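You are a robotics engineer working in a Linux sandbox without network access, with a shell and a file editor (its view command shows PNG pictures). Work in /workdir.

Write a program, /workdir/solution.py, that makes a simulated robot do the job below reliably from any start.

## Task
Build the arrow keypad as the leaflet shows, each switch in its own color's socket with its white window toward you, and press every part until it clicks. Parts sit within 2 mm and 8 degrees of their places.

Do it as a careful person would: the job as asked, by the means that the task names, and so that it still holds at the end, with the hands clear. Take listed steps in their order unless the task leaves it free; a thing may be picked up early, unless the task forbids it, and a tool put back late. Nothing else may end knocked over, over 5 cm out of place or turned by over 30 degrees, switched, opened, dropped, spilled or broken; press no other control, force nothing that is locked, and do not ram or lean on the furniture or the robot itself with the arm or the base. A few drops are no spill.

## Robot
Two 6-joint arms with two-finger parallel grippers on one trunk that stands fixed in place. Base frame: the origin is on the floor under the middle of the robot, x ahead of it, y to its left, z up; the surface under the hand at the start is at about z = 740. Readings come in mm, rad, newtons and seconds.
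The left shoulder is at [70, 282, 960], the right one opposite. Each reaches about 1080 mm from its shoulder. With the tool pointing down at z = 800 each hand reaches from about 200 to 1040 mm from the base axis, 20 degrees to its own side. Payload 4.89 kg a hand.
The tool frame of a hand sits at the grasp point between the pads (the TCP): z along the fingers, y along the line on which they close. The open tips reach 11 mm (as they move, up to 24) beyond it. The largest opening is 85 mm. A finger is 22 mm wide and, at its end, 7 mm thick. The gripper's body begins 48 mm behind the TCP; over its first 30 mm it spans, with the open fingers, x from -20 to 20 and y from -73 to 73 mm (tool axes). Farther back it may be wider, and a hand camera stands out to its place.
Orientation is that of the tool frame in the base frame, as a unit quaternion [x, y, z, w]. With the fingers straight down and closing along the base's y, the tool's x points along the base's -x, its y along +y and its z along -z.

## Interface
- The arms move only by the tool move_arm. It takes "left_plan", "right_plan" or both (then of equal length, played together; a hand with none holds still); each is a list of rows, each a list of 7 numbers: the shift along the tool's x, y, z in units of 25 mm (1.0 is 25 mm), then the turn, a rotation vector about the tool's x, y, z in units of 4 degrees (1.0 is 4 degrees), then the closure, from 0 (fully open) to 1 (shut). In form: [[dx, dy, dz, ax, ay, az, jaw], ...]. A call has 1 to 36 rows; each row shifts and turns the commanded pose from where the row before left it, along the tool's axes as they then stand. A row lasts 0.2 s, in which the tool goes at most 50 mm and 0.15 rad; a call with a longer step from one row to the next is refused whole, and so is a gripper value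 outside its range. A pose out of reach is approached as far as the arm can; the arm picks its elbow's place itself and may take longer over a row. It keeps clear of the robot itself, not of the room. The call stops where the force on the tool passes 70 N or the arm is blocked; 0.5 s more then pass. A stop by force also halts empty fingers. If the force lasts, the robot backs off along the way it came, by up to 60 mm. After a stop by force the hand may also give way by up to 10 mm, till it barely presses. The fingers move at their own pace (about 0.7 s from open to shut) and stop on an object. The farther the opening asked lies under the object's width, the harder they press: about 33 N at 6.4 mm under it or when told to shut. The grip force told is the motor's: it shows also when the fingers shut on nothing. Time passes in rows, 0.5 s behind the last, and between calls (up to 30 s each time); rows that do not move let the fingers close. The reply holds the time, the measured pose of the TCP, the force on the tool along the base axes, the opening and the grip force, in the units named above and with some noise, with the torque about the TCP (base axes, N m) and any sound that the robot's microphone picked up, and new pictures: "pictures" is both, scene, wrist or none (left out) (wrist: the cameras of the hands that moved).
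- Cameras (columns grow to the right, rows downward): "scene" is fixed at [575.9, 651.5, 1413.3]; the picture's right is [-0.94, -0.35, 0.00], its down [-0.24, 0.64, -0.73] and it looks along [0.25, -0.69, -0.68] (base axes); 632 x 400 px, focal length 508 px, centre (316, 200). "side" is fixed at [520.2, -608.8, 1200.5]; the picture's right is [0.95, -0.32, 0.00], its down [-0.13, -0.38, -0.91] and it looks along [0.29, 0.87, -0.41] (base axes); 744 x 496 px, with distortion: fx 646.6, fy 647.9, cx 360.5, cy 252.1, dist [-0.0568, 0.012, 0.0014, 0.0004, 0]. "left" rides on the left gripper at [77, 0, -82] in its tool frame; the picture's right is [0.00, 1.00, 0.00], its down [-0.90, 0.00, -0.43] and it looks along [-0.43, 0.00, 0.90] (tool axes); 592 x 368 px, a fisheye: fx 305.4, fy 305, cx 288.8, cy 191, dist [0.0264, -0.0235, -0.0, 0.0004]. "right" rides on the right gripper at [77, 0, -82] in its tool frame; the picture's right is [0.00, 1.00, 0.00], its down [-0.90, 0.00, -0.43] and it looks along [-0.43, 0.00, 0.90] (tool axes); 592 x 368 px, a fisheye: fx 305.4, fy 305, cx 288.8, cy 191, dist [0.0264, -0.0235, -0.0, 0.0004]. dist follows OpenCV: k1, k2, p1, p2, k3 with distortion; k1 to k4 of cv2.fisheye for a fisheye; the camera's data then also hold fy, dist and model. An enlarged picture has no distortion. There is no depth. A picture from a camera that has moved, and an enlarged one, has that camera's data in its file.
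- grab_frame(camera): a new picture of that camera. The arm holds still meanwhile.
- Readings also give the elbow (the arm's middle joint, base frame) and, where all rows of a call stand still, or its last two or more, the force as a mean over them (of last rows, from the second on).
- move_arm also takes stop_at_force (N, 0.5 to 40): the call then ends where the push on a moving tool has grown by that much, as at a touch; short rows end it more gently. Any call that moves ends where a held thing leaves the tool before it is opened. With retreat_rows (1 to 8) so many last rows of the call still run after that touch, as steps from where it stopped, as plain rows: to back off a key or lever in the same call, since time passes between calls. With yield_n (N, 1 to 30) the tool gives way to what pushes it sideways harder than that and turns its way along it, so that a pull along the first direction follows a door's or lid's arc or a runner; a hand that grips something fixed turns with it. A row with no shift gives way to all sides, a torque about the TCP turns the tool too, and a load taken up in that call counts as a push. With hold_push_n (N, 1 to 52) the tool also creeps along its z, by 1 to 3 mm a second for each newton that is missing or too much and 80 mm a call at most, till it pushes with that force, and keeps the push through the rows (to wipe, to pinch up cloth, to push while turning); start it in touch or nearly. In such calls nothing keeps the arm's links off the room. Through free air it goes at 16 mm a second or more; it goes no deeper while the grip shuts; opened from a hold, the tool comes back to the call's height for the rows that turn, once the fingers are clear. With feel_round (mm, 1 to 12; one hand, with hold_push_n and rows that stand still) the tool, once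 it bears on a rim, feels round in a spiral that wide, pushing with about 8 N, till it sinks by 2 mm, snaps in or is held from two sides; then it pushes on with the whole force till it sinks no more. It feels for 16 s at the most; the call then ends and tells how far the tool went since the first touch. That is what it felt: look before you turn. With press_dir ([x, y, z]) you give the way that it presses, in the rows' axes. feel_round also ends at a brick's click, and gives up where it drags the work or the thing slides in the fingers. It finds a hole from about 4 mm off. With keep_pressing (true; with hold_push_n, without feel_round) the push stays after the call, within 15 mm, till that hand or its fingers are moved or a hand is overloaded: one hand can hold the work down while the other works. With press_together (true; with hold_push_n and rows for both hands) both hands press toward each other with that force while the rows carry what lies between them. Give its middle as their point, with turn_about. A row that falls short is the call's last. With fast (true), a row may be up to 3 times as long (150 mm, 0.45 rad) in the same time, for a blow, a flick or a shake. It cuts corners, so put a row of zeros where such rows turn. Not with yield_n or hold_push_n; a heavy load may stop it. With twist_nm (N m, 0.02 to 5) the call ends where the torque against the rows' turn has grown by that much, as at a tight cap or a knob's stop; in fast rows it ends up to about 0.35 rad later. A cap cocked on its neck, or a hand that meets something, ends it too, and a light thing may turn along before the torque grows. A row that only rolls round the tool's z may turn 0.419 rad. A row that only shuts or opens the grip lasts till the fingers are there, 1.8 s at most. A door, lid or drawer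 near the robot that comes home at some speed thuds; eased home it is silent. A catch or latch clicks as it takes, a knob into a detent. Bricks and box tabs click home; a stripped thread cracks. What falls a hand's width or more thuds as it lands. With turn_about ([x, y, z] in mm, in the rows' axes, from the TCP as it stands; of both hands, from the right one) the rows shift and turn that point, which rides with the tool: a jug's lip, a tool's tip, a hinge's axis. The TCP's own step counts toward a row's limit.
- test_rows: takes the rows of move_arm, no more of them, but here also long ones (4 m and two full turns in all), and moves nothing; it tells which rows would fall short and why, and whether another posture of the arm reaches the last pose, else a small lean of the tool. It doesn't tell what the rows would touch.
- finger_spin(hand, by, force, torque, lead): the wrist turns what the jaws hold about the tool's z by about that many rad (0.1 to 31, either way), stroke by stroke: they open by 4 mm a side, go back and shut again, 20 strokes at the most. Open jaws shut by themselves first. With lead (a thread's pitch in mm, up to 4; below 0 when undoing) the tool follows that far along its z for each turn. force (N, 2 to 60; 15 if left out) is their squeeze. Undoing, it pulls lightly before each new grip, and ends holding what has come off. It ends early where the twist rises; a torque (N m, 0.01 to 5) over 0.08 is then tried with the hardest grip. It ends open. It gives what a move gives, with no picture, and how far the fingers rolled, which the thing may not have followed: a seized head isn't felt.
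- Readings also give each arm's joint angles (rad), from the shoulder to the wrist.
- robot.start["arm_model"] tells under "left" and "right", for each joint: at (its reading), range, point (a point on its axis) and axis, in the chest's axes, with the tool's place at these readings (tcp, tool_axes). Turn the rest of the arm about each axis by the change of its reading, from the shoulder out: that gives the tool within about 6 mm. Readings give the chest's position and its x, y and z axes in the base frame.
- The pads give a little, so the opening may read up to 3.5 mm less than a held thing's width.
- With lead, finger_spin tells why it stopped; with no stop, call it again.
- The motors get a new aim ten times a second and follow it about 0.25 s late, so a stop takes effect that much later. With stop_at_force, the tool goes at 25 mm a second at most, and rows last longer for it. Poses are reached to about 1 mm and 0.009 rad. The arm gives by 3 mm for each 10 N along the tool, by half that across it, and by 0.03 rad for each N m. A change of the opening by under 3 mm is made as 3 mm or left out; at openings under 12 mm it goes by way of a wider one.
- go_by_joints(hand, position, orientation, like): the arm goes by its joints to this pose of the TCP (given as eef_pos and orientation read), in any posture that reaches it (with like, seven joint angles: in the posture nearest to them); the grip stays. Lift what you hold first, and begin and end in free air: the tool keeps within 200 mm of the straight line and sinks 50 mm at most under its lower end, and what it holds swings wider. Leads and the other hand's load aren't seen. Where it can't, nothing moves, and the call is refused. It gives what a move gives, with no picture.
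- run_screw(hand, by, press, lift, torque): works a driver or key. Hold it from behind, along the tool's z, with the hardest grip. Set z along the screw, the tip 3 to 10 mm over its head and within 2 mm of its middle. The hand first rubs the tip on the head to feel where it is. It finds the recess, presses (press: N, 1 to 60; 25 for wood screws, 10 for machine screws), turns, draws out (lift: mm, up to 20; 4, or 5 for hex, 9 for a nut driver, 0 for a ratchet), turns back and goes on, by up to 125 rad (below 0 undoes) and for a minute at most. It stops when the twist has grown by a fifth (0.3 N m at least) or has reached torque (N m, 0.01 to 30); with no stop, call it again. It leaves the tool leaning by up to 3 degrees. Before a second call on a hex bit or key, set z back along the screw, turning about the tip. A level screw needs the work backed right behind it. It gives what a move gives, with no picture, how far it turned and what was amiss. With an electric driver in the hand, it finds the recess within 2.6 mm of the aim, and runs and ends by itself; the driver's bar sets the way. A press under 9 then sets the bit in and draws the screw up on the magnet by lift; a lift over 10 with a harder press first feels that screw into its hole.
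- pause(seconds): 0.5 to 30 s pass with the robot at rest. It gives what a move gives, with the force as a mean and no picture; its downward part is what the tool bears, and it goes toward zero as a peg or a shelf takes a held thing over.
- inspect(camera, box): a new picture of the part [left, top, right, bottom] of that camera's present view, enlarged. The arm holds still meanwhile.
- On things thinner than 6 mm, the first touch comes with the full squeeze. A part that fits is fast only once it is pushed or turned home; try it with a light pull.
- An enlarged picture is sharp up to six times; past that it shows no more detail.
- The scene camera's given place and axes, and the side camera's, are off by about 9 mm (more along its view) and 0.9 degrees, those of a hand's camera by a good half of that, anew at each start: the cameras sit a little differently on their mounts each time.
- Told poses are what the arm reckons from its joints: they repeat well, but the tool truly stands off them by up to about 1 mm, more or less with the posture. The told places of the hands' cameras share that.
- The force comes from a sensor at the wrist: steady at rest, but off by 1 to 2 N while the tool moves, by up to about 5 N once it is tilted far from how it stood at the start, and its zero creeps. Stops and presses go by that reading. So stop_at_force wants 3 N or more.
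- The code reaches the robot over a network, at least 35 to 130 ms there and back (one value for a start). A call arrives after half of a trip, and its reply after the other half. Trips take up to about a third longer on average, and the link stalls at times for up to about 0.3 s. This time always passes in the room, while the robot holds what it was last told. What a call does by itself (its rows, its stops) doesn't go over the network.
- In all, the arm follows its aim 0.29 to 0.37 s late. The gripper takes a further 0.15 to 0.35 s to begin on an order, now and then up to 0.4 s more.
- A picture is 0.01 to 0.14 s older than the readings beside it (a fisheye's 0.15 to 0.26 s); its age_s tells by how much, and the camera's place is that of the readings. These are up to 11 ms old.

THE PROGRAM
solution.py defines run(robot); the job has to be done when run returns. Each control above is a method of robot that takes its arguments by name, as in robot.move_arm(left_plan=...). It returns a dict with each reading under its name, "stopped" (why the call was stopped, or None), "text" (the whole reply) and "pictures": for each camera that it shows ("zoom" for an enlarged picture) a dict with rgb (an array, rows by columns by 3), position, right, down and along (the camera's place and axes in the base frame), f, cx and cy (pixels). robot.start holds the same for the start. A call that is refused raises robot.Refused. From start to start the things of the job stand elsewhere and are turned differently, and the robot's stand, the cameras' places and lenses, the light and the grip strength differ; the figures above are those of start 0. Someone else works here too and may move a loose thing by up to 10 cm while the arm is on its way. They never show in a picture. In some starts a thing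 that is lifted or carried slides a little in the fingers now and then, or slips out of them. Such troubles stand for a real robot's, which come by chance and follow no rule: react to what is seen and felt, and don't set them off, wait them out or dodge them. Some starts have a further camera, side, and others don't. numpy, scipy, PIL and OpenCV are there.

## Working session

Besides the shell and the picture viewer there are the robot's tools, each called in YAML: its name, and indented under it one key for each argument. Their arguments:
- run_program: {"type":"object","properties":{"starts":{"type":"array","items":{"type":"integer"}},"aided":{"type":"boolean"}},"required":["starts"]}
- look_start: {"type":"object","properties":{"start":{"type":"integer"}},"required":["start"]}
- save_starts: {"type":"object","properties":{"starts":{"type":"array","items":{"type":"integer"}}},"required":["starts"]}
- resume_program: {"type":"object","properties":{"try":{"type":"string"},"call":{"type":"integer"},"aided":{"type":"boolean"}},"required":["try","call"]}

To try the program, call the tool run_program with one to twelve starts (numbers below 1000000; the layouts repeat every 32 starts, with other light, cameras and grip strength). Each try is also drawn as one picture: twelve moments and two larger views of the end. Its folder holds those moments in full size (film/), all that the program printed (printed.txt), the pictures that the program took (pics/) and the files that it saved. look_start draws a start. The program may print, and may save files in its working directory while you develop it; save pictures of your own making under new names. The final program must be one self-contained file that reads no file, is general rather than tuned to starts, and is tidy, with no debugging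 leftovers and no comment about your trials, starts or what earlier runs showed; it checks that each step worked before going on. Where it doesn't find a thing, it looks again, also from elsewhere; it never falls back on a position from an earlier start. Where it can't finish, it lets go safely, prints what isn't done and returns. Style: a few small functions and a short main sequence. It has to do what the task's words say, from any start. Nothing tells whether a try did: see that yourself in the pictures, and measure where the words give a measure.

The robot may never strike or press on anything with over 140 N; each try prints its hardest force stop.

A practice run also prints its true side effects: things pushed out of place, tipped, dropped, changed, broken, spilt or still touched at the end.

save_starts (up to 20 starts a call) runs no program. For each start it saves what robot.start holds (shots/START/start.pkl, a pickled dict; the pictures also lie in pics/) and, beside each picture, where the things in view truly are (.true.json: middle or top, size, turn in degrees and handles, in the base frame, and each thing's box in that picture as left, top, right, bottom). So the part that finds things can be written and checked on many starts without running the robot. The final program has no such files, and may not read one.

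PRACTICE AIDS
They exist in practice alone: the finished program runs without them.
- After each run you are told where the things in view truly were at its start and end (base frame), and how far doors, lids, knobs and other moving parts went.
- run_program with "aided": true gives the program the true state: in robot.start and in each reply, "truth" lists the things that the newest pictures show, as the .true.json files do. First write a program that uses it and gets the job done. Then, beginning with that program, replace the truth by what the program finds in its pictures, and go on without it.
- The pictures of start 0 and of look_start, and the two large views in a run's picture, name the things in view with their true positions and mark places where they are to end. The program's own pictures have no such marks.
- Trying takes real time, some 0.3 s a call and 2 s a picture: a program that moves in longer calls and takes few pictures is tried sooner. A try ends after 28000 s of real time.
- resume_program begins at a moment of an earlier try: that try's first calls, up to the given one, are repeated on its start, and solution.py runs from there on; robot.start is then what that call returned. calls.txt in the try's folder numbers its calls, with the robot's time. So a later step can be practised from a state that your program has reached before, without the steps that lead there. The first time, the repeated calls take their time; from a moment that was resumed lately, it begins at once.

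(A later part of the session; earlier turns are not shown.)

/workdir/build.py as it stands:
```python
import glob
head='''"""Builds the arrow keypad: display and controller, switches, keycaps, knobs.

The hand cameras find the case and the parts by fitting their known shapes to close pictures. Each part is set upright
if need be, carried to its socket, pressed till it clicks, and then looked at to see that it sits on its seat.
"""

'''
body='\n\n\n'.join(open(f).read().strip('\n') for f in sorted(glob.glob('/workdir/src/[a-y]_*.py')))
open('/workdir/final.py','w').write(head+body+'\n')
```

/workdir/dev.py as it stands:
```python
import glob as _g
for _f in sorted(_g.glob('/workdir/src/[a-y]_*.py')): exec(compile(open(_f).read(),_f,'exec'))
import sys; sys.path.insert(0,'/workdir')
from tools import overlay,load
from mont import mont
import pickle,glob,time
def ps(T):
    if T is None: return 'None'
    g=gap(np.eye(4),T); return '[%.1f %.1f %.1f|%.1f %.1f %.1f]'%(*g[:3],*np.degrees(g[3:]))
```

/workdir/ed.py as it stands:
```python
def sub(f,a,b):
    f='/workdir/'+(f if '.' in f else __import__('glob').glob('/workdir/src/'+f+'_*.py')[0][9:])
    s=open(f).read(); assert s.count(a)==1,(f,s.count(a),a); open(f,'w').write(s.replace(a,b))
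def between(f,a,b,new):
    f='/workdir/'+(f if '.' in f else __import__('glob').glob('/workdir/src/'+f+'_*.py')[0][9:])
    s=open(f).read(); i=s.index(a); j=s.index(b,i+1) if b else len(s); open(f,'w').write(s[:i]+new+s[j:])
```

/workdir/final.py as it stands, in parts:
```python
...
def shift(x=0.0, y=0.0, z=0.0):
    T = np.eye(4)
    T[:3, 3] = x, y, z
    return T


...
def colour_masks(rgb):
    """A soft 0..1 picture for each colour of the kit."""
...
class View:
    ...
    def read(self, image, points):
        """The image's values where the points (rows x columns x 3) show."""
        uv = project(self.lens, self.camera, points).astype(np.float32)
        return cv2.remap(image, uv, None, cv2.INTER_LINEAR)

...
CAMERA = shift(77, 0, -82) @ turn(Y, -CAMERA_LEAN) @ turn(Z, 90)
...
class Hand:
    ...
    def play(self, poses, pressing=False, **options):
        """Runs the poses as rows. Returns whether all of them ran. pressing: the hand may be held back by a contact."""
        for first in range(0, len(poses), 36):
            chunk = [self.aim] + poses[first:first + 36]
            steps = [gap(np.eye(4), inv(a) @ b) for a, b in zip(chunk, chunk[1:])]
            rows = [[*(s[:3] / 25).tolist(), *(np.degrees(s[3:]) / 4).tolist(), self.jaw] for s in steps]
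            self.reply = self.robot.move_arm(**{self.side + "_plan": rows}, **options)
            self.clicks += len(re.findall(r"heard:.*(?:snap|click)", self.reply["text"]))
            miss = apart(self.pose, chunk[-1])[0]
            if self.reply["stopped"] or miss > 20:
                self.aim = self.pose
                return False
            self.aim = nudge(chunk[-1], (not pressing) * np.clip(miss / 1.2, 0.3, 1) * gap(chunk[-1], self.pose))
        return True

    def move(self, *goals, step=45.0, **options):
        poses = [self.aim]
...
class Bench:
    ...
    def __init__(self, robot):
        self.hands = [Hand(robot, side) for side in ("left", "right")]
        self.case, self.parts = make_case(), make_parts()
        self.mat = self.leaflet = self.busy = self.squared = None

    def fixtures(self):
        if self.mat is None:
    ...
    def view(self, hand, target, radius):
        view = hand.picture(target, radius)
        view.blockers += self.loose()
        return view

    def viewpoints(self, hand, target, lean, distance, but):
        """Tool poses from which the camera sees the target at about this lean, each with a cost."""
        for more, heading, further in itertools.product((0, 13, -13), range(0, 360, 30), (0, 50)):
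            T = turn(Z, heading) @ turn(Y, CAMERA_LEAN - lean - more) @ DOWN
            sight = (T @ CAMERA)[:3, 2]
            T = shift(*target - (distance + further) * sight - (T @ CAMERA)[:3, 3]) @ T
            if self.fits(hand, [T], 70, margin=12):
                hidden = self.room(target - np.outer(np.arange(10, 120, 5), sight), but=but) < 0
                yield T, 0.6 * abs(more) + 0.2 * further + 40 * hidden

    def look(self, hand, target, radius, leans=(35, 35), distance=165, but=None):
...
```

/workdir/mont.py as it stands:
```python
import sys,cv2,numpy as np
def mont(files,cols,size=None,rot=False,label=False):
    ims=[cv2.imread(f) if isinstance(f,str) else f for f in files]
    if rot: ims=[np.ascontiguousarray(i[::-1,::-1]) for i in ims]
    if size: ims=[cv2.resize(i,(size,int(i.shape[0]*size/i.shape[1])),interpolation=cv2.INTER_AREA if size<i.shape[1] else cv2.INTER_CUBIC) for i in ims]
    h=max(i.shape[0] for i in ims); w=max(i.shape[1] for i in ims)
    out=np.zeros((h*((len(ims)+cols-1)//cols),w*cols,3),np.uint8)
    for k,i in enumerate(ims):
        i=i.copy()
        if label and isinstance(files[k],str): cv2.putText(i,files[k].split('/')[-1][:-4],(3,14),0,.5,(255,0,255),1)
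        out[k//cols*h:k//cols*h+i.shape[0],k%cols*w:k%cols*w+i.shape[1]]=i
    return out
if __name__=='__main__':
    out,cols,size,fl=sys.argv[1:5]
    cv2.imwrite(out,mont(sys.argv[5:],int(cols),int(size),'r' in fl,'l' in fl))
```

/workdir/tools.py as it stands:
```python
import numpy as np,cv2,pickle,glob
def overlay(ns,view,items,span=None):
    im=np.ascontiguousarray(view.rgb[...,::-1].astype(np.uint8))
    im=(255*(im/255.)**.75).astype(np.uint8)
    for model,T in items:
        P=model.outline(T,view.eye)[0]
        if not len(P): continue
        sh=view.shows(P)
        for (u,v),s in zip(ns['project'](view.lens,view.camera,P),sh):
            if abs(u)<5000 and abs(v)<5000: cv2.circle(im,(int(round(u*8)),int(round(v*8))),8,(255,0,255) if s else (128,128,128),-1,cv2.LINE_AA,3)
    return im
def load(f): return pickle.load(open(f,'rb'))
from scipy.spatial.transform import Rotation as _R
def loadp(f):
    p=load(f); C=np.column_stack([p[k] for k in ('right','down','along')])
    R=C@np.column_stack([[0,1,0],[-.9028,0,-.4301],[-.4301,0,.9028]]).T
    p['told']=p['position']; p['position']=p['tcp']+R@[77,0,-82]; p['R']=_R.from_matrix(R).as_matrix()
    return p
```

View /workdir/v/a.png

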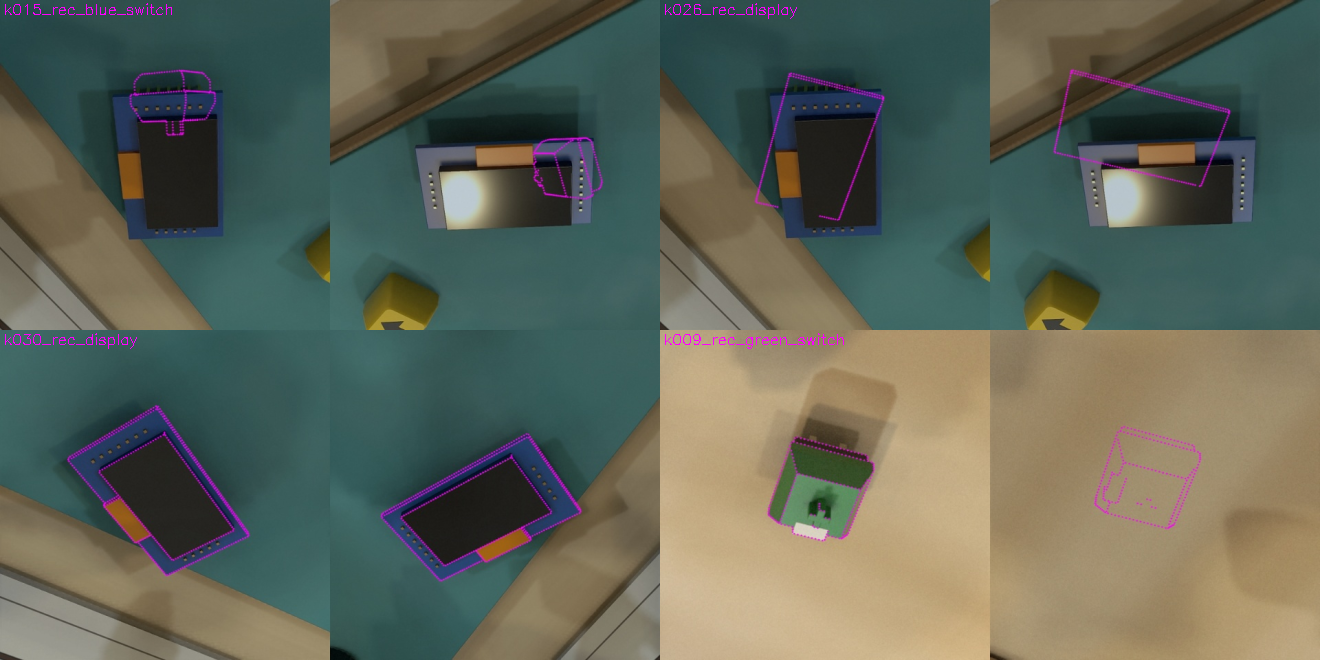

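```bash
cd /workdir; python3 - <<'E'
from ed import *
sub('f','''        self.mat = self.leaflet = self.busy = self.squared = None
''','''        self.mat = self.leaflet = self.busy = self.squared = None
        self.poor_eyes = []  # camera places from which a part was not made out
''')
sub('f','''            sight = (T @ CAMERA)[:3, 2]
            T = shift(*target - (distance + further) * sight - (T @ CAMERA)[:3, 3]) @ T
''','''            sight = (T @ CAMERA)[:3, 2]
            eye = target - (distance + further) * sight
            T = shift(*eye - (T @ CAMERA)[:3, 3]) @ T
''')
sub('f','''                yield T, 0.6 * abs(more) + 0.2 * further + 40 * hidden
''','''                failures = sum(np.linalg.norm(eye - other) < 60 for other in self.poor_eyes)
                yield T, 0.6 * abs(more) + 0.2 * further + 40 * hidden + 12 * min(failures, 3)
''')
sub('f','''                return True
            if score < (0.4 if''','''                return True
            self.poor_eyes += [view.eye for view in views]
            if score < (0.4 if''')
E
python3 build.py; awk 'length>125{print FNR": "$0}' final.py; python3 -c "import final" && cp final.py solution.py; cp final.py keep/solution_028.py
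```

```text
(no output)
```

run_program:
  starts: [1014,2003,3006,4009,5013,6017,7020,8027,9030,10034,11039,12046]

```text
start 1014: the program ran to its end; ended at 900 s after 384 calls; force stops 0; side effects: none; picture: runs/028_start1014/film.png
truly, at the start (base frame, mm): keypad case middle [644.0, 63.0, 762.0], turned 88.0 degrees; purple controller module middle [773.0, 189.0, 757.0], turned -85.0 degrees; display module middle [896.0, 109.0, 756.0], turned 75.0 degrees; blue key switch middle [737.0, 100.0, 759.0], turned -48.0 degrees; red key switch middle [799.0, 228.0, 759.0], turned -51.0 degrees; yellow key switch middle [707.0, 308.0, 759.0], turned -138.0 degrees; green key switch middle [928.0, 258.0, 749.0], turned -10.0 degrees; blue keycap middle [875.0, 267.0, 756.0], turned 14.0 degrees; red keycap middle [698.0, 214.0, 756.0], turned 80.0 degrees; yellow keycap middle [884.0, 49.0, 756.0], turned 25.0 degrees; green keycap middle [789.0, 299.0, 756.0], turned -177.0 degrees; knurled knob middle [692.0, -111.0, 758.0], turned -137.0 degrees; knurled knob middle [882.0, -93.0, 758.0], turned -111.0 degrees; blue serial card middle [733.0, -192.0, 781.0], turned 180.0 degrees; blue usb lead middle [740.0, 440.0, 743.0]; red processor card middle [765.0, -192.0, 781.0], turned 180.0 degrees
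truly, at the end (base frame, mm): keypad case middle [563.0, 60.0, 756.0], turned -90.0 degrees; purple controller module middle [564.0, 120.0, 769.0], turned -90.0 degrees; display module middle [594.0, 62.0, 769.0], turned -90.0 degrees; blue key switch middle [533.0, 48.0, 761.0], turned -90.0 degrees; red key switch middle [555.0, 48.0, 761.0], turned -90.0 degrees; yellow key switch middle [533.0, 70.0, 761.0], turned -91.0 degrees; green key switch middle [533.0, 26.0, 761.0], turned -90.0 degrees; blue keycap middle [533.0, 48.0, 773.0], turned -90.0 degrees; red keycap middle [555.0, 48.0, 773.0], turned -90.0 degrees; yellow keycap middle [533.0, 70.0, 773.0], turned -90.0 degrees; green keycap middle [533.0, 26.0, 773.0], turned -90.0 degrees; knurled knob middle [551.0, -4.0, 771.0], turned -107.0 degrees; knurled knob middle [591.0, -4.0, 771.0], turned -171.0 degrees
The keypad is built.

start 2003: the program ran to its end; ended at 912 s after 375 calls; force stops 0; side effects: none; picture: runs/028_start2003/film.png
truly, at the start (base frame, mm): keypad case middle [649.0, -87.0, 765.0], turned -17.0 degrees; purple controller module middle [853.0, -182.0, 757.0], turned -5.0 degrees; display module middle [832.0, 13.0, 756.0], turned -78.0 degrees; blue key switch middle [653.0, 121.0, 759.0], turned -58.0 degrees; red key switch middle [782.0, 29.0, 759.0], turned -10.0 degrees; yellow key switch middle [778.0, 118.0, 759.0], turned -180.0 degrees; green key switch middle [758.0, 206.0, 749.0], turned 105.0 degrees; blue keycap middle [777.0, -11.0, 756.0], turned -162.0 degrees; red keycap middle [795.0, -131.0, 756.0], turned -102.0 degrees; yellow keycap middle [591.0, 71.0, 746.0], turned 57.0 degrees; green keycap middle [596.0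, 156.0, 746.0], turned -41.0 degrees; knurled knob middle [845.0, 86.0, 758.0], turned 62.0 degrees; knurled knob middle [812.0, -83.0, 758.0], turned -6.0 degrees; blue serial card middle [683.0, -342.0, 781.0], turned 180.0 degrees; blue usb lead middle [690.0, 290.0, 743.0]; red processor card middle [715.0, -342.0, 781.0], turned 180.0 degrees
truly, at the end (base frame, mm): keypad case middle [527.0, -90.0, 756.0], turned -90.0 degrees; purple controller module middle [528.0, -30.0, 769.0], turned -90.0 degrees; display module middle [558.0, -88.0, 769.0], turned -90.0 degrees; blue key switch middle [497.0, -102.0, 761.0], turned -90.0 degrees; red key switch middle [519.0, -102.0, 761.0], turned -90.0 degrees; yellow key switch middle [497.0, -80.0, 761.0], turned -90.0 degrees; green key switch middle [497.0, -124.0, 761.0], turned -90.0 degrees; blue keycap middle [497.0, -102.0, 773.0], turned -90.0 degrees; red keycap middle [519.0, -102.0, 773.0], turned -90.0 degrees; yellow keycap middle [497.0, -80.0, 773.0], turned -90.0 degrees; green keycap middle [497.0, -124.0, 773.0], turned -90.0 degrees; knurled knob middle [555.0, -154.0, 771.0], turned 62.0 degrees; knurled knob middle [515.0, -154.0, 771.0], turned 24.0 degrees; blue serial card middle [683.0, -342.0, 781.0], turned 180.0 degrees; red processor card middle [715.0, -342.0, 781.0], turned 180.0 degrees; blue usb lead middle [690.0, 290.0, 743.0]
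The keypad is built.

start 3006: the program ran to its end; ended at 962 s after 398 calls; force stops 0; side effects: none; picture: runs/028_start3006/film.png
truly, at the start (base frame, mm): keypad case middle [755.0, -20.0, 766.0], turned -90.0 degrees; purple controller module middle [630.0, 99.0, 755.0], turned -88.0 degrees; display module middle [770.0, -208.0, 756.0], turned -84.0 degrees; blue key switch middle [645.0, 25.0, 759.0], turned -10.0 degrees; red key switch middle [663.0, 198.0, 759.0], turned 105.0 degrees; yellow key switch middle [855.0, -47.0, 759.0], turned -163.0 degrees; green key switch middle [678.0, -41.0, 759.0], turned -171.0 degrees; blue keycap middle [793.0, 240.0, 746.0], turned 82.0 degrees; red keycap middle [581.0, 216.0, 746.0], turned -125.0 degrees; yellow keycap middle [864.0, 146.0, 756.0], turned 147.0 degrees; green keycap middle [892.0, 112.0, 748.0], turned 114.0 degrees; knurled knob middle [819.0, -185.0, 758.0], turned 169.0 degrees; knurled knob middle [837.0, -146.0, 758.0], turned 80.0 degrees; blue serial card middle [683.0, -292.0, 781.0], turned 180.0 degrees; red processor card middle [715.0, -292.0, 781.0], turned 180.0 degrees; white video card middle [747.0, -292.0, 781.0], turned 180.0 degrees
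truly, at the end (base frame, mm): keypad case middle [756.0, -20.0, 766.0], turned -90.0 degrees; purple controller module middle [757.0, 40.0, 779.0], turned -90.0 degrees; display module middle [787.0, -18.0, 779.0], turned -90.0 degrees; blue key switch middle [726.0, -32.0, 771.0], turned -90.0 degrees; red key switch middle [748.0, -32.0, 771.0], turned -90.0 degrees; yellow key switch middle [726.0, -10.0, 771.0], turned -89.0 degrees; green key switch middle [726.0, -54.0, 771.0], turned -90.0 degrees; blue keycap middle [726.0, -32.0, 783.0], turned -90.0 degrees; red keycap middle [748.0, -32.0, 783.0], turned -90.0 degrees; yellow keycap middle [726.0, -10.0, 783.0], turned -90.0 degrees; green keycap middle [726.0, -54.0, 783.0], turned -89.0 degrees; knurled knob middle [744.0, -84.0, 781.0], turned 169.0 degrees; knurled knob middle [784.0, -84.0, 781.0], turned 79.0 degrees; blue serial card middle [683.0, -292.0, 781.0], turned 180.0 degrees; red processor card middle [715.0, -292.0, 781.0], turned 180.0 degrees; blue usb lead middle [690.0, 340.0, 743.0]
The keypad is built.

start 4009: the program ran to its end; ended at 1417 s after 575 calls; force stops 0; side effects: none; picture: runs/028_start4009/film.png
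truly, at the start (base frame, mm): keypad case middle [705.0, -20.0, 766.0], turned -90.0 degrees; purple controller module middle [601.0, -177.0, 757.0], turned 42.0 degrees; display module middle [749.0, -164.0, 756.0], turned 81.0 degrees; blue key switch middle [616.0, 123.0, 759.0], turned 134.0 degrees; red key switch middle [702.0, 235.0, 749.0], turned 169.0 degrees; yellow key switch middle [530.0, -60.0, 749.0], turned -157.0 degrees; green key switch middle [712.0, -128.0, 759.0], turned -3.0 degrees; blue keycap middle [662.0, 268.0, 746.0], turned 56.0 degrees; red keycap middle [566.0, 198.0, 746.0], turned 134.0 degrees; yellow keycap middle [803.0, 19.0, 756.0], turned 43.0 degrees; green keycap middle [575.0, 85.0, 751.0], turned 67.0 degrees; knurled knob middle [823.0, -111.0, 758.0], turned 44.0 degrees; knurled knob middle [599.0, -7.0, 758.0], turned -47.0 degrees; blue serial card middle [633.0, -292.0, 781.0], turned 180.0 degrees; red processor card middle [665.0, -292.0, 781.0], turned 180.0 degrees; white video card middle [697.0, -292.0, 781.0], turned 180.0 degrees
truly, at the end (base frame, mm): keypad case middle [677.0, -10.0, 766.0], turned -87.0 degrees; purple controller module middle [675.0, 50.0, 779.0], turned -87.0 degrees; display module middle [708.0, -7.0, 779.0], turned -87.0 degrees; blue key switch middle [648.0, -23.0, 771.0], turned -87.0 degrees; red key switch middle [670.0, -22.0, 771.0], turned -87.0 degrees; yellow key switch middle [647.0, -1.0, 771.0], turned -88.0 degrees; green key switch middle [649.0, -45.0, 771.0], turned -88.0 degrees; blue keycap middle [648.0, -23.0, 783.0], turned -87.0 degrees; red keycap middle [670.0, -22.0, 783.0], turned -87.0 degrees; yellow keycap middle [647.0, -1.0, 783.0], turned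 -87.0 degrees; green keycap middle [649.0, -45.0, 783.0], turned -88.0 degrees; knurled knob middle [708.0, -73.0, 781.0], turned 47.0 degrees; knurled knob middle [668.0, -75.0, 781.0], turned -44.0 degrees; blue serial card middle [633.0, -292.0, 781.0], turned 180.0 degrees; red processor card middle [665.0, -292.0, 781.0], turned 180.0 degrees; blue usb lead middle [640.0, 340.0, 743.0]
The keypad is built.

start 5013: the program ran to its end; ended at 1220 s after 490 calls; force stops 0; side effects: none; picture: runs/028_start5013/film.png
truly, at the start (base frame, mm): keypad case middle [664.0, 6.0, 765.0], turned 164.0 degrees; purple controller module middle [772.0, -190.0, 757.0], turned 22.0 degrees; display module middle [797.0, -50.0, 756.0], turned 64.0 degrees; blue key switch middle [607.0, 218.0, 749.0], turned -8.0 degrees; red key switch middle [762.0, 133.0, 759.0], turned -81.0 degrees; yellow key switch middle [862.0, 33.0, 759.0], turned 61.0 degrees; green key switch middle [752.0, 179.0, 759.0], turned -169.0 degrees; blue keycap middle [804.0, 241.0, 746.0], turned 88.0 degrees; red keycap middle [716.0, -155.0, 756.0], turned 38.0 degrees; yellow keycap middle [868.0, -108.0, 756.0], turned -170.0 degrees; green keycap middle [610.0, 274.0, 746.0], turned 144.0 degrees; knurled knob middle [888.0, -225.0, 750.0], turned -84.0 degrees; knurled knob middle [663.0, -184.0, 758.0], turned -49.0 degrees; blue serial card middle [683.0, -292.0, 781.0], turned 180.0 degrees; red processor card middle [715.0, -292.0, 781.0], turned 180.0 degrees; white video card middle [747.0, -292.0, 781.0], turned 180.0 degrees
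truly, at the end (base frame, mm): keypad case middle [527.0, 6.0, 756.0], turned -90.0 degrees; purple controller module middle [528.0, 66.0, 769.0], turned -90.0 degrees; display module middle [558.0, 9.0, 769.0], turned -90.0 degrees; blue key switch middle [497.0, -6.0, 761.0], turned -90.0 degrees; red key switch middle [519.0, -6.0, 761.0], turned -89.0 degrees; yellow key switch middle [497.0, 16.0, 761.0], turned -90.0 degrees; green key switch middle [497.0, -28.0, 761.0], turned -90.0 degrees; blue keycap middle [497.0, -6.0, 773.0], turned -90.0 degrees; red keycap middle [519.0, -6.0, 773.0], turned -90.0 degrees; yellow keycap middle [497.0, 16.0, 773.0], turned -90.0 degrees; green keycap middle [497.0, -28.0, 773.0], turned -90.0 degrees; knurled knob middle [555.0, -57.0, 771.0], turned -135.0 degrees; knurled knob middle [515.0, -58.0, 771.0], turned -46.0 degrees; blue serial card middle [683.0, -292.0, 781.0], turned 180.0 degrees; red processor card middle [715.0, -292.0, 781.0], turned 180.0 degrees; blue usb lead middle [690.0, 340.0, 743.0]
The keypad is built.

start 6017: the program ran to its end; ended at 987 s after 420 calls; force stops 0; side effects: none; picture: runs/028_start6017/film.png
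truly, at the start (base frame, mm): keypad case middle [805.0, -20.0, 766.0], turned -90.0 degrees; purple controller module middle [616.0, 20.0, 747.0], turned -84.0 degrees; display module middle [852.0, -154.0, 756.0], turned -85.0 degrees; blue key switch middle [865.0, 235.0, 749.0], turned -17.0 degrees; red key switch middle [920.0, 10.0, 759.0], turned 85.0 degrees; yellow key switch middle [729.0, 49.0, 759.0], turned -175.0 degrees; green key switch middle [725.0, 152.0, 759.0], turned 77.0 degrees; blue keycap middle [917.0, -167.0, 756.0], turned -152.0 degrees; red keycap middle [936.0, 86.0, 746.0], turned 5.0 degrees; yellow keycap middle [766.0, 275.0, 746.0], turned 163.0 degrees; green keycap middle [595.0, 142.0, 746.0], turned 104.0 degrees; knurled knob middle [645.0, 61.0, 748.0], turned 174.0 degrees; knurled knob middle [705.0, -20.0, 758.0], turned -123.0 degrees; blue serial card middle [733.0, -292.0, 781.0], turned 180.0 degrees; red processor card middle [765.0, -292.0, 781.0], turned 180.0 degrees; white video card middle [797.0, -292.0, 781.0], turned 180.0 degrees
truly, at the end (base frame, mm): keypad case middle [805.0, -20.0, 766.0], turned -91.0 degrees; purple controller module middle [806.0, 40.0, 779.0], turned -91.0 degrees; display module middle [836.0, -18.0, 779.0], turned -91.0 degrees; blue key switch middle [775.0, -31.0, 771.0], turned -91.0 degrees; red key switch middle [797.0, -32.0, 771.0], turned -91.0 degrees; yellow key switch middle [775.0, -9.0, 771.0], turned -91.0 degrees; green key switch middle [774.0, -53.0, 771.0], turned -91.0 degrees; blue keycap middle [775.0, -31.0, 783.0], turned -90.0 degrees; red keycap middle [797.0, -32.0, 783.0], turned -91.0 degrees; yellow keycap middle [775.0, -9.0, 783.0],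 turned -91.0 degrees; green keycap middle [774.0, -53.0, 783.0], turned -91.0 degrees; knurled knob middle [832.0, -84.0, 781.0], turned 144.0 degrees; knurled knob middle [792.0, -84.0, 781.0], turned -153.0 degrees
The keypad is built.

start 7020: the program ran to its end; ended at 1766 s after 722 calls; force stops 0; side effects: none; picture: runs/028_start7020/film.png
truly, at the start (base frame, mm): keypad case middle [785.0, 23.0, 766.0], turned -78.0 degrees; purple controller module middle [673.0, 23.0, 753.0], turned -69.0 degrees; display module middle [896.0, -92.0, 756.0], turned 112.0 degrees; blue key switch middle [842.0, 215.0, 759.0], turned -96.0 degrees; red key switch middle [800.0, 238.0, 759.0], turned -122.0 degrees; yellow key switch middle [792.0, 200.0, 759.0], turned 130.0 degrees; green key switch middle [887.0, 198.0, 759.0], turned -129.0 degrees; blue keycap middle [946.0, 160.0, 748.0], turned 99.0 degrees; red keycap middle [931.0, -37.0, 752.0], turned 108.0 degrees; yellow keycap middle [795.0, 282.0, 746.0], turned 179.0 degrees; green keycap middle [670.0, 241.0, 748.0], turned -12.0 degrees; knurled knob middle [662.0, -57.0, 748.0], turned -140.0 degrees; knurled knob middle [628.0, -127.0, 748.0], turned -158.0 degrees; blue serial card middle [733.0, -242.0, 781.0], turned 180.0 degrees; blue usb lead middle [740.0, 390.0, 743.0]; red processor card middle [765.0, -242.0, 781.0], turned 180.0 degrees
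truly, at the end (base frame, mm): keypad case middle [522.0, 24.0, 756.0], turned -90.0 degrees; purple controller module middle [523.0, 84.0, 769.0], turned -90.0 degrees; display module middle [553.0, 26.0, 769.0], turned -90.0 degrees; blue key switch middle [492.0, 12.0, 761.0], turned -90.0 degrees; red key switch middle [514.0, 12.0, 761.0], turned -90.0 degrees; yellow key switch middle [492.0, 34.0, 761.0], turned -90.0 degrees; green key switch middle [492.0, -10.0, 761.0], turned -90.0 degrees; blue keycap middle [492.0, 12.0, 773.0], turned -90.0 degrees; red keycap middle [514.0, 12.0, 773.0], turned -90.0 degrees; yellow keycap middle [492.0, 34.0, 773.0], turned -90.0 degrees; green keycap middle [492.0, -10.0, 773.0], turned -89.0 degrees; knurled knob middle [510.0, -40.0, 771.0], turned -109.0 degrees; knurled knob middle [550.0, -40.0, 771.0], turned -138.0 degrees
The keypad is built.

start 8027: the program ran to its end; ended at 1705 s after 678 calls; force stops 0; side effects: keypad green cap on the floor; picture: runs/028_start8027/film.png
truly, at the start (base frame, mm): keypad case middle [735.0, -72.0, 766.0], turned -172.0 degrees; purple controller module middle [736.0, -197.0, 757.0], turned -90.0 degrees; display module middle [799.0, -206.0, 756.0], turned -165.0 degrees; blue key switch middle [691.0, -249.0, 759.0], turned 90.0 degrees; red key switch middle [606.0, -213.0, 759.0], turned 11.0 degrees; yellow key switch middle [624.0, 167.0, 748.0], turned 95.0 degrees; green key switch middle [724.0, 130.0, 759.0], turned 57.0 degrees; blue keycap middle [595.0, -115.0, 756.0], turned 126.0 degrees; red keycap middle [776.0, 208.0, 746.0], turned 112.0 degrees; yellow keycap middle [839.0, -161.0, 746.0], turned 5.0 degrees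; green keycap middle [527.0, -120.0, 746.0], turned -21.0 degrees; knurled knob middle [623.0, -264.0, 758.0], turned -93.0 degrees; knurled knob middle [676.0, -201.0, 758.0], turned 50.0 degrees; blue usb lead middle [640.0, 290.0, 743.0]; blue usb plug middle [742.0, 258.0, 745.0], turned -90.0 degrees; blue serial card middle [633.0, -342.0, 781.0], turned 180.0 degrees
truly, at the end (base frame, mm): keypad case middle [455.0, 55.0, 756.0], turned -90.0 degrees; purple controller module middle [456.0, 115.0, 769.0], turned -90.0 degrees; display module middle [486.0, 57.0, 769.0], turned -90.0 degrees; blue key switch middle [425.0, 43.0, 761.0], turned -90.0 degrees; red key switch middle [447.0, 43.0, 761.0], turned -90.0 degrees; yellow key switch middle [425.0, 65.0, 761.0], turned -90.0 degrees; green key switch middle [425.0, 21.0, 761.0], turned -90.0 degrees; blue keycap middle [425.0, 43.0, 773.0], turned -90.0 degrees; red keycap middle [447.0, 43.0, 773.0], turned -90.0 degrees; yellow keycap middle [425.0, 65.0, 773.0], turned -91.0 degrees; green keycap middle [489.0, -89.0, 8.0], turned 83.0 degrees; knurled knob middle [483.0, -9.0, 771.0], turned 176.0 degrees; knurled knob middle [443.0, -9.0, 771.0], turned 46.0 degrees; blue serial card middle [633.0, -342.0, 781.0], turned 180.0 degrees; red processor card middle [665.0, -342.0, 781.0], turned 180.0 degrees; blue usb lead middle [640.0, 290.0, 743.0]
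The green keycap is not mounted: it was not found.
Not done: green keycap

start 9030: the program ran to its end; ended at 1521 s after 625 calls; force stops 0; side effects: none; picture: runs/028_start9030/film.png
truly, at the start (base frame, mm): keypad case middle [836.0, -60.0, 766.0], turned 162.0 degrees; purple controller module middle [691.0, -203.0, 757.0], turned -138.0 degrees; display module middle [802.0, -183.0, 756.0], turned -28.0 degrees; blue key switch middle [836.0, 119.0, 759.0], turned -5.0 degrees; red key switch middle [700.0, 17.0, 759.0], turned 93.0 degrees; yellow key switch middle [865.0, 78.0, 759.0], turned 121.0 degrees; green key switch middle [708.0, 65.0, 759.0], turned 160.0 degrees; blue keycap middle [908.0, -177.0, 756.0], turned -56.0 degrees; red keycap middle [669.0, -19.0, 746.0], turned 6.0 degrees; yellow keycap middle [594.0, 58.0, 746.0], turned -80.0 degrees; green keycap middle [814.0, 199.0, 746.0], turned -68.0 degrees; knurled knob middle [906.0, -244.0, 758.0], turned -138.0 degrees; knurled knob middle [690.0, -127.0, 758.0], turned -48.0 degrees; blue serial card middle [733.0, -342.0, 781.0], turned 180.0 degrees; red processor card middle [765.0, -342.0, 781.0], turned 180.0 degrees; white video card middle [797.0, -342.0, 781.0], turned 180.0 degrees
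truly, at the end (base frame, mm): keypad case middle [540.0, -173.0, 756.0], turned -90.0 degrees; purple controller module middle [541.0, -113.0, 769.0], turned -90.0 degrees; display module middle [571.0, -171.0, 769.0], turned -90.0 degrees; blue key switch middle [510.0, -185.0, 761.0], turned -90.0 degrees; red key switch middle [532.0, -185.0, 761.0], turned -90.0 degrees; yellow key switch middle [510.0, -163.0, 761.0], turned -90.0 degrees; green key switch middle [510.0, -207.0, 761.0], turned -90.0 degrees; blue keycap middle [510.0, -185.0, 773.0], turned -90.0 degrees; red keycap middle [532.0, -185.0, 773.0], turned -90.0 degrees; yellow keycap middle [510.0, -163.0, 773.0], turned -90.0 degrees; green keycap middle [510.0, -207.0, 773.0], turned -90.0 degrees; knurled knob middle [568.0, -237.0, 771.0], turned 165.0 degrees; knurled knob middle [528.0, -237.0, 771.0], turned -47.0 degrees
The keypad is built.

start 10034: the program ran to its end; ended at 1076 s after 446 calls; force stops 0; side effects: none; picture: runs/028_start10034/film.png
truly, at the start (base frame, mm): keypad case middle [755.0, -20.0, 766.0], turned -90.0 degrees; purple controller module middle [864.0, -142.0, 757.0], turned 88.0 degrees; display module middle [661.0, -80.0, 756.0], turned -45.0 degrees; blue key switch middle [709.0, -185.0, 759.0], turned 39.0 degrees; red key switch middle [592.0, -168.0, 749.0], turned -28.0 degrees; yellow key switch middle [845.0, 35.0, 759.0], turned 72.0 degrees; green key switch middle [774.0, 251.0, 749.0], turned -158.0 degrees; blue keycap middle [811.0, 264.0, 746.0], turned -160.0 degrees; red keycap middle [714.0, 244.0, 746.0], turned -74.0 degrees; yellow keycap middle [655.0, 164.0, 756.0], turned -25.0 degrees;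 green keycap middle [585.0, 61.0, 746.0], turned 150.0 degrees; knurled knob middle [626.0, -4.0, 750.0], turned 89.0 degrees; knurled knob middle [860.0, -16.0, 758.0], turned 32.0 degrees; blue usb lead middle [690.0, 340.0, 743.0]; green audio lead middle [690.0, 470.0, 743.0]; blue usb plug middle [792.0, 372.0, 745.0], turned -90.0 degrees
truly, at the end (base frame, mm): keypad case middle [756.0, -20.0, 766.0], turned -90.0 degrees; purple controller module middle [756.0, 40.0, 779.0], turned -90.0 degrees; display module middle [787.0, -18.0, 779.0], turned -90.0 degrees; blue key switch middle [726.0, -32.0, 771.0], turned -90.0 degrees; red key switch middle [748.0, -32.0, 771.0], turned -90.0 degrees; yellow key switch middle [726.0, -10.0, 771.0], turned -90.0 degrees; green key switch middle [726.0, -54.0, 771.0], turned -90.0 degrees; blue keycap middle [726.0, -32.0, 783.0], turned -90.0 degrees; red keycap middle [748.0, -32.0, 783.0], turned -90.0 degrees; yellow keycap middle [726.0, -10.0, 783.0], turned -90.0 degrees; green keycap middle [726.0, -54.0, 783.0], turned -90.0 degrees; knurled knob middle [744.0, -84.0, 781.0], turned -15.0 degrees; knurled knob middle [784.0, -84.0, 781.0], turned 3.0 degrees; blue serial card middle [683.0, -292.0, 781.0], turned 180.0 degrees; red processor card middle [715.0, -292.0, 781.0], turned 180.0 degrees; blue usb lead middle [690.0, 340.0, 743.0]
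The keypad is built.

start 11039: the program ran to its end; ended at 969 s after 388 calls; force stops 0; side effects: none; picture: runs/028_start11039/film.png
truly, at the start (base frame, mm): keypad case middle [805.0, -70.0, 766.0], turned -90.0 degrees; purple controller module middle [911.0, -51.0, 757.0], turned 83.0 degrees; display module middle [608.0, -90.0, 746.0], turned 79.0 degrees; blue key switch middle [914.0, 99.0, 759.0], turned 83.0 degrees; red key switch middle [690.0, -75.0, 759.0], turned -45.0 degrees; yellow key switch middle [717.0, 46.0, 759.0], turned 28.0 degrees; green key switch middle [697.0, 176.0, 749.0], turned -57.0 degrees; blue keycap middle [558.0, 46.0, 746.0], turned -8.0 degrees; red keycap middle [751.0, 205.0, 746.0], turned 168.0 degrees; yellow keycap middle [751.0, -195.0, 756.0], turned -177.0 degrees; green keycap middle [827.0, 196.0, 746.0], turned 44.0 degrees; knurled knob middle [717.0, -113.0, 758.0], turned -35.0 degrees; knurled knob middle [915.0, -237.0, 758.0], turned 98.0 degrees; blue serial card middle [733.0, -342.0, 781.0], turned 180.0 degrees; red processor card middle [765.0, -342.0, 781.0], turned 180.0 degrees; white video card middle [797.0, -342.0, 781.0], turned 180.0 degrees
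truly, at the end (base frame, mm): keypad case middle [805.0, -70.0, 766.0], turned -90.0 degrees; purple controller module middle [806.0, -10.0, 779.0], turned -90.0 degrees; display module middle [836.0, -68.0, 779.0], turned -90.0 degrees; blue key switch middle [775.0, -82.0, 771.0], turned -90.0 degrees; red key switch middle [797.0, -82.0, 771.0], turned -90.0 degrees; yellow key switch middle [775.0, -60.0, 771.0], turned -90.0 degrees; green key switch middle [775.0, -104.0, 771.0], turned -90.0 degrees; blue keycap middle [775.0, -82.0, 783.0], turned -90.0 degrees; red keycap middle [797.0, -82.0, 783.0], turned -90.0 degrees; yellow keycap middle [775.0, -60.0, 783.0], turned -90.0 degrees; green keycap middle [775.0, -104.0, 783.0], turned -91.0 degrees; knurled knob middle [793.0, -134.0, 781.0], turned -36.0 degrees; knurled knob middle [833.0, -134.0, 781.0], turned 99.0 degrees
The keypad is built.

start 12046: the program ran to its end; ended at 1077 s after 450 calls; force stops 0; side effects: none; picture: runs/028_start12046/film.png
truly, at the start (base frame, mm): keypad case middle [684.0, -76.0, 764.0], turned -43.0 degrees; purple controller module middle [802.0, 109.0, 757.0], turned 49.0 degrees; display module middle [900.0, -186.0, 756.0], turned 63.0 degrees; blue key switch middle [895.0, 69.0, 759.0], turned 175.0 degrees; red key switch middle [803.0, 204.0, 749.0], turned 35.0 degrees; yellow key switch middle [867.0, 132.0, 759.0], turned -79.0 degrees; green key switch middle [709.0, 216.0, 749.0], turned -77.0 degrees; blue keycap middle [752.0, -243.0, 756.0], turned 161.0 degrees; red keycap middle [908.0, 119.0, 756.0], turned 15.0 degrees; yellow keycap middle [872.0, -131.0, 756.0], turned -156.0 degrees; green keycap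 middle [814.0, 15.0, 756.0], turned -128.0 degrees; knurled knob middle [890.0, -273.0, 758.0], turned 30.0 degrees; knurled knob middle [837.0, -262.0, 758.0], turned 23.0 degrees; blue usb lead middle [740.0, 290.0, 743.0]; green audio lead middle [740.0, 420.0, 743.0]; blue serial card middle [733.0, -342.0, 781.0], turned 180.0 degrees
truly, at the end (base frame, mm): keypad case middle [575.0, -78.0, 756.0], turned -90.0 degrees; purple controller module middle [576.0, -18.0, 769.0], turned -90.0 degrees; display module middle [606.0, -76.0, 769.0], turned -90.0 degrees; blue key switch middle [545.0, -90.0, 761.0], turned -90.0 degrees; red key switch middle [567.0, -90.0, 761.0], turned -90.0 degrees; yellow key switch middle [545.0, -68.0, 761.0], turned -90.0 degrees; green key switch middle [545.0, -112.0, 761.0], turned -90.0 degrees; blue keycap middle [545.0, -90.0, 773.0], turned -90.0 degrees; red keycap middle [567.0, -90.0, 773.0], turned -90.0 degrees; yellow keycap middle [545.0, -68.0, 773.0], turned -90.0 degrees; green keycap middle [545.0, -112.0, 773.0], turned -90.0 degrees; knurled knob middle [602.0, -142.0, 771.0], turned -61.0 degrees; knurled knob middle [562.0, -142.0, 771.0], turned -36.0 degrees
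The keypad is built.
```

```bash
cd /workdir; for d in runs/028_start*; do case $d in *8027) ;; *) rm -rf $d/pics;; esac; done; cat > gr.py <<'E'
import glob,cv2,json,numpy as np,sys
exec(open('dev.py').read())
for f in sorted(glob.glob('runs/028_start8027/pics/*.png')):
    n=f.split('/')[-1][:-4]
    if int(n[:3])<470: continue
    d=json.load(open(f[:-4]+'.json')); im=cv2.imread(f)[...,::-1].astype(np.float32)
    g=(colour_masks(im)['green']>.5).mean()
    p,a=np.array(d['position']),np.array(d['along']); q=p+a*(755-p[2])/a[2]
    print(n,q[:2].round().astype(int).tolist(),'%.3f'%g,end=' | ')
E
python3 gr.py
```

```text
475_zoom [693, -55] 0.000 | 477_zoom [692, -55] 0.000 | 479_zoom [682, -62] 0.000 | 485_zoom [423, 75] 0.004 | 498_zoom [423, 49] 0.006 | 500_zoom [510, -116] 0.101 | 507_right [549, -196] 0.009 | 509_right [768, -196] 0.014 | 512_left [550, 115] 0.005 | 514_left [771, 117] 0.008 | 517_left [530, 87] 0.005 | 519_left [750, 88] 0.008 | 522_right [526, -225] 0.012 | 524_right [746, -226] 0.018 | 526_right [525, -163] 0.009 | 528_right [747, -160] 0.009 | 531_left [528, 149] 0.002 | 533_left [749, 149] 0.011 | 535_zoom [740, 388] 0.112 | 537_zoom [740, 388] 0.116 | 539_zoom [735, 387] 0.115 | 542_zoom [742, 383] 0.122 | 544_zoom [736, 380] 0.126 | 546_zoom [739, 395] 0.090 | 548_zoom [739, 452] 0.181 | 550_zoom [738, 452] 0.099 | 552_zoom [739, 455] 0.117 | 554_zoom [738, 459] 0.125 | 556_zoom [741, 459] 0.120 | 558_zoom [735, 453] 0.108 | 561_zoom [789, -419] 0.000 | 565_zoom [788, -416] 0.000 | 567_zoom [813, -373] 0.000 | 569_zoom [812, -375] 0.000 | 572_zoom [886, 230] 0.409 | 574_zoom [888, 232] 0.420 | 577_zoom [715, -304] 0.000 | 579_zoom [716, -302] 0.000 | 581_zoom [762, -306] 0.045 | 583_zoom [763, -304] 0.053 | 585_zoom [769, -332] 0.046 | 587_zoom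 [775, -317] 0.150 | 589_zoom [758, -313] 0.213 | 593_zoom [746, -333] 0.336 | 596_zoom [909, 202] 0.136 | 598_zoom [908, 200] 0.131 | 600_zoom [896, 217] 0.270 | 602_zoom [873, 210] 0.262 | 604_zoom [882, 226] 0.256 | 606_zoom [928, 220] 0.255 | 609_zoom [771, -366] 0.022 | 611_zoom [773, -370] 0.135 | 613_zoom [753, -361] 0.213 | 615_zoom [782, -356] 0.151 | 617_zoom [762, -380] 0.032 | 620_zoom [743, -377] 0.384 | 623_zoom [831, 555] 0.000 | 625_zoom [830, 555] 0.000 | 627_zoom [829, 591] 0.000 | 629_zoom [829, 591] 0.000 | 632_zoom [682, -423] 0.176 | 634_zoom [683, -424] 0.176 | 636_zoom [652, -426] 0.123 | 638_zoom [651, -427] 0.113 | 640_zoom [681, -355] 0.000 | 642_zoom [685, -355] 0.000 | 644_zoom [712, -348] 0.000 | 646_zoom [713, -349] 0.000 | 650_zoom [832, 296] 0.000 | 652_zoom [834, 293] 0.000 | 654_zoom [584, 389] 0.070 | 656_zoom [586, 389] 0.057 | 658_zoom [808, 398] 0.000 | 660_zoom [807, 399] 0.001 | 662_zoom [884, 191] 0.207 | 664_zoom [883, 190] 0.262 | 667_zoom [734, -436] 0.143 | 669_zoom [733, -434] 0.224 | 672_zoom [837, 268] 0.043 | 674_zoom [836, 269] 0.040 | 676_zoom [861, 251] 0.370 | 678_zoom [834, 275] 0.288 | 680_zoom [854, 267] 0.297 | 682_zoom [868, 254] 0.354 | 686_zoom [623, -296] 0.000 | 688_zoom [623, -298] 0.000 | 690_zoom [648, -298] 0.000 | 692_zoom [646, -301] 0.000 | 694_zoom [686, -296] 0.000 | 696_zoom [687, -295] 0.000 | 699_zoom [621, -276] 0.000 | 705_zoom [471, -11] 0.009 | 714_zoom [489, -11] 0.005 | 716_zoom [664, -203] 0.000 | 723_zoom [428, -12] 0.019 | 735_zoom [454, -11] 0.030 | 
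```

View /workdir/runs/028_start8027/film.png

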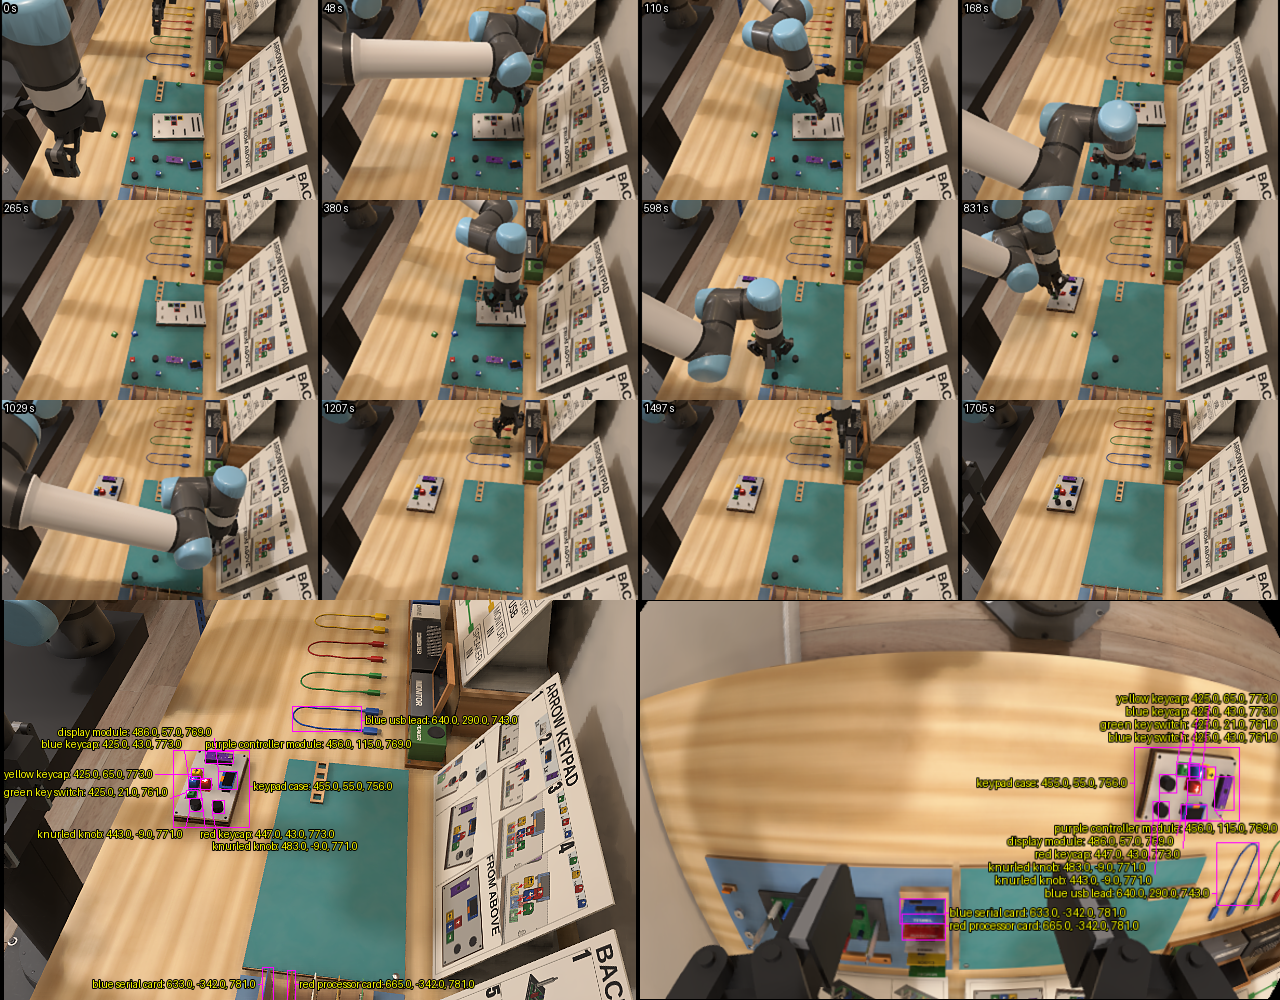

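```bash
cd /workdir; python3 - <<'E'
import re
L=open('runs/028_start8027/calls.txt').read().split('\n')
k=[i for i,l in enumerate(L) if 'grab_frame' in l and 1100<float(l.split()[1])<1210][0]
print('; '.join(L[k-10:k+2]))
E
P=runs/028_start8027/pics; python3 mont.py v/a.png 3 430 l $P/500_zoom.png $P/507_right.png $P/512_left.png; grep -h -B1 -A4 "held thing left" runs/027_start*/log.txt | grep "play -> travel" | cut -c1-130 | head -12
```

```text
446 1102.6 s move_arm; 447 1102.7 s inspect; 448 1107.8 s move_arm; 449 1107.9 s inspect; 450 1110.7 s move_arm; 451 1112.7 s move_arm; 452 1114.8 s move_arm; 453 1116.8 s move_arm; 454 1119.8 s move_arm; 455 1123.8 s move_arm; 456 1123.8 s grab_frame; 457 1126.8 s move_arm
1296  play -> travel l [] w0.0 F[0 0 0] at [604. 136. 830.] miss 262.0 STOP: 4 : the held thing left heard: thud
 500  play -> travel l [] w0.0 F[0 0 0] at [739. 178. 830.] miss 187.3 STOP: 3 : the held thing left 
 752  play -> travel l [] w0.0 F[0 0 0] at [759. 199. 830.] miss 256.1 STOP: 3 : the held thing left 
```

View /workdir/v/a.png

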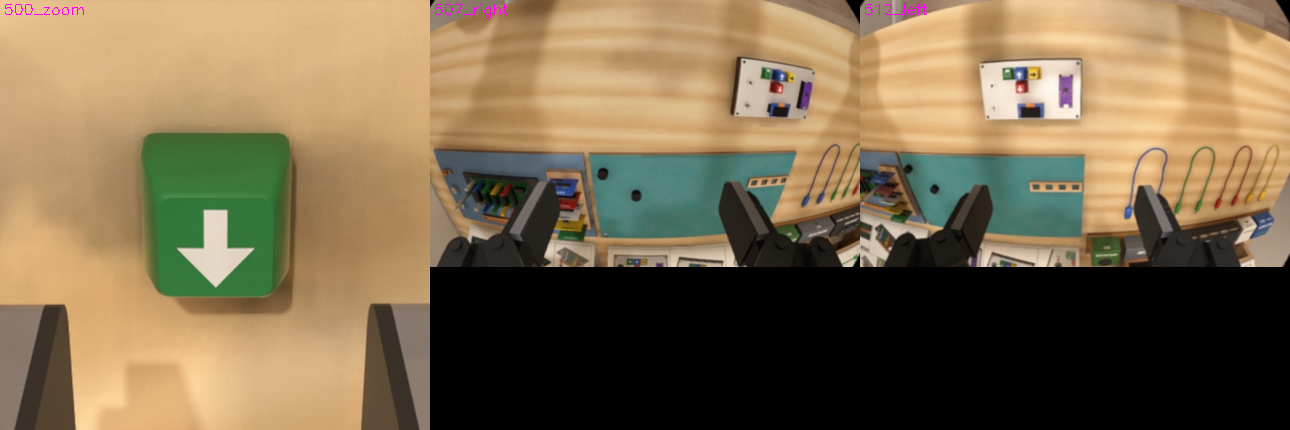

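```bash
cd /workdir; rm -rf runs/028*/pics; cmp solution.py keep/solution_028.py && echo same
```

```text
same
```

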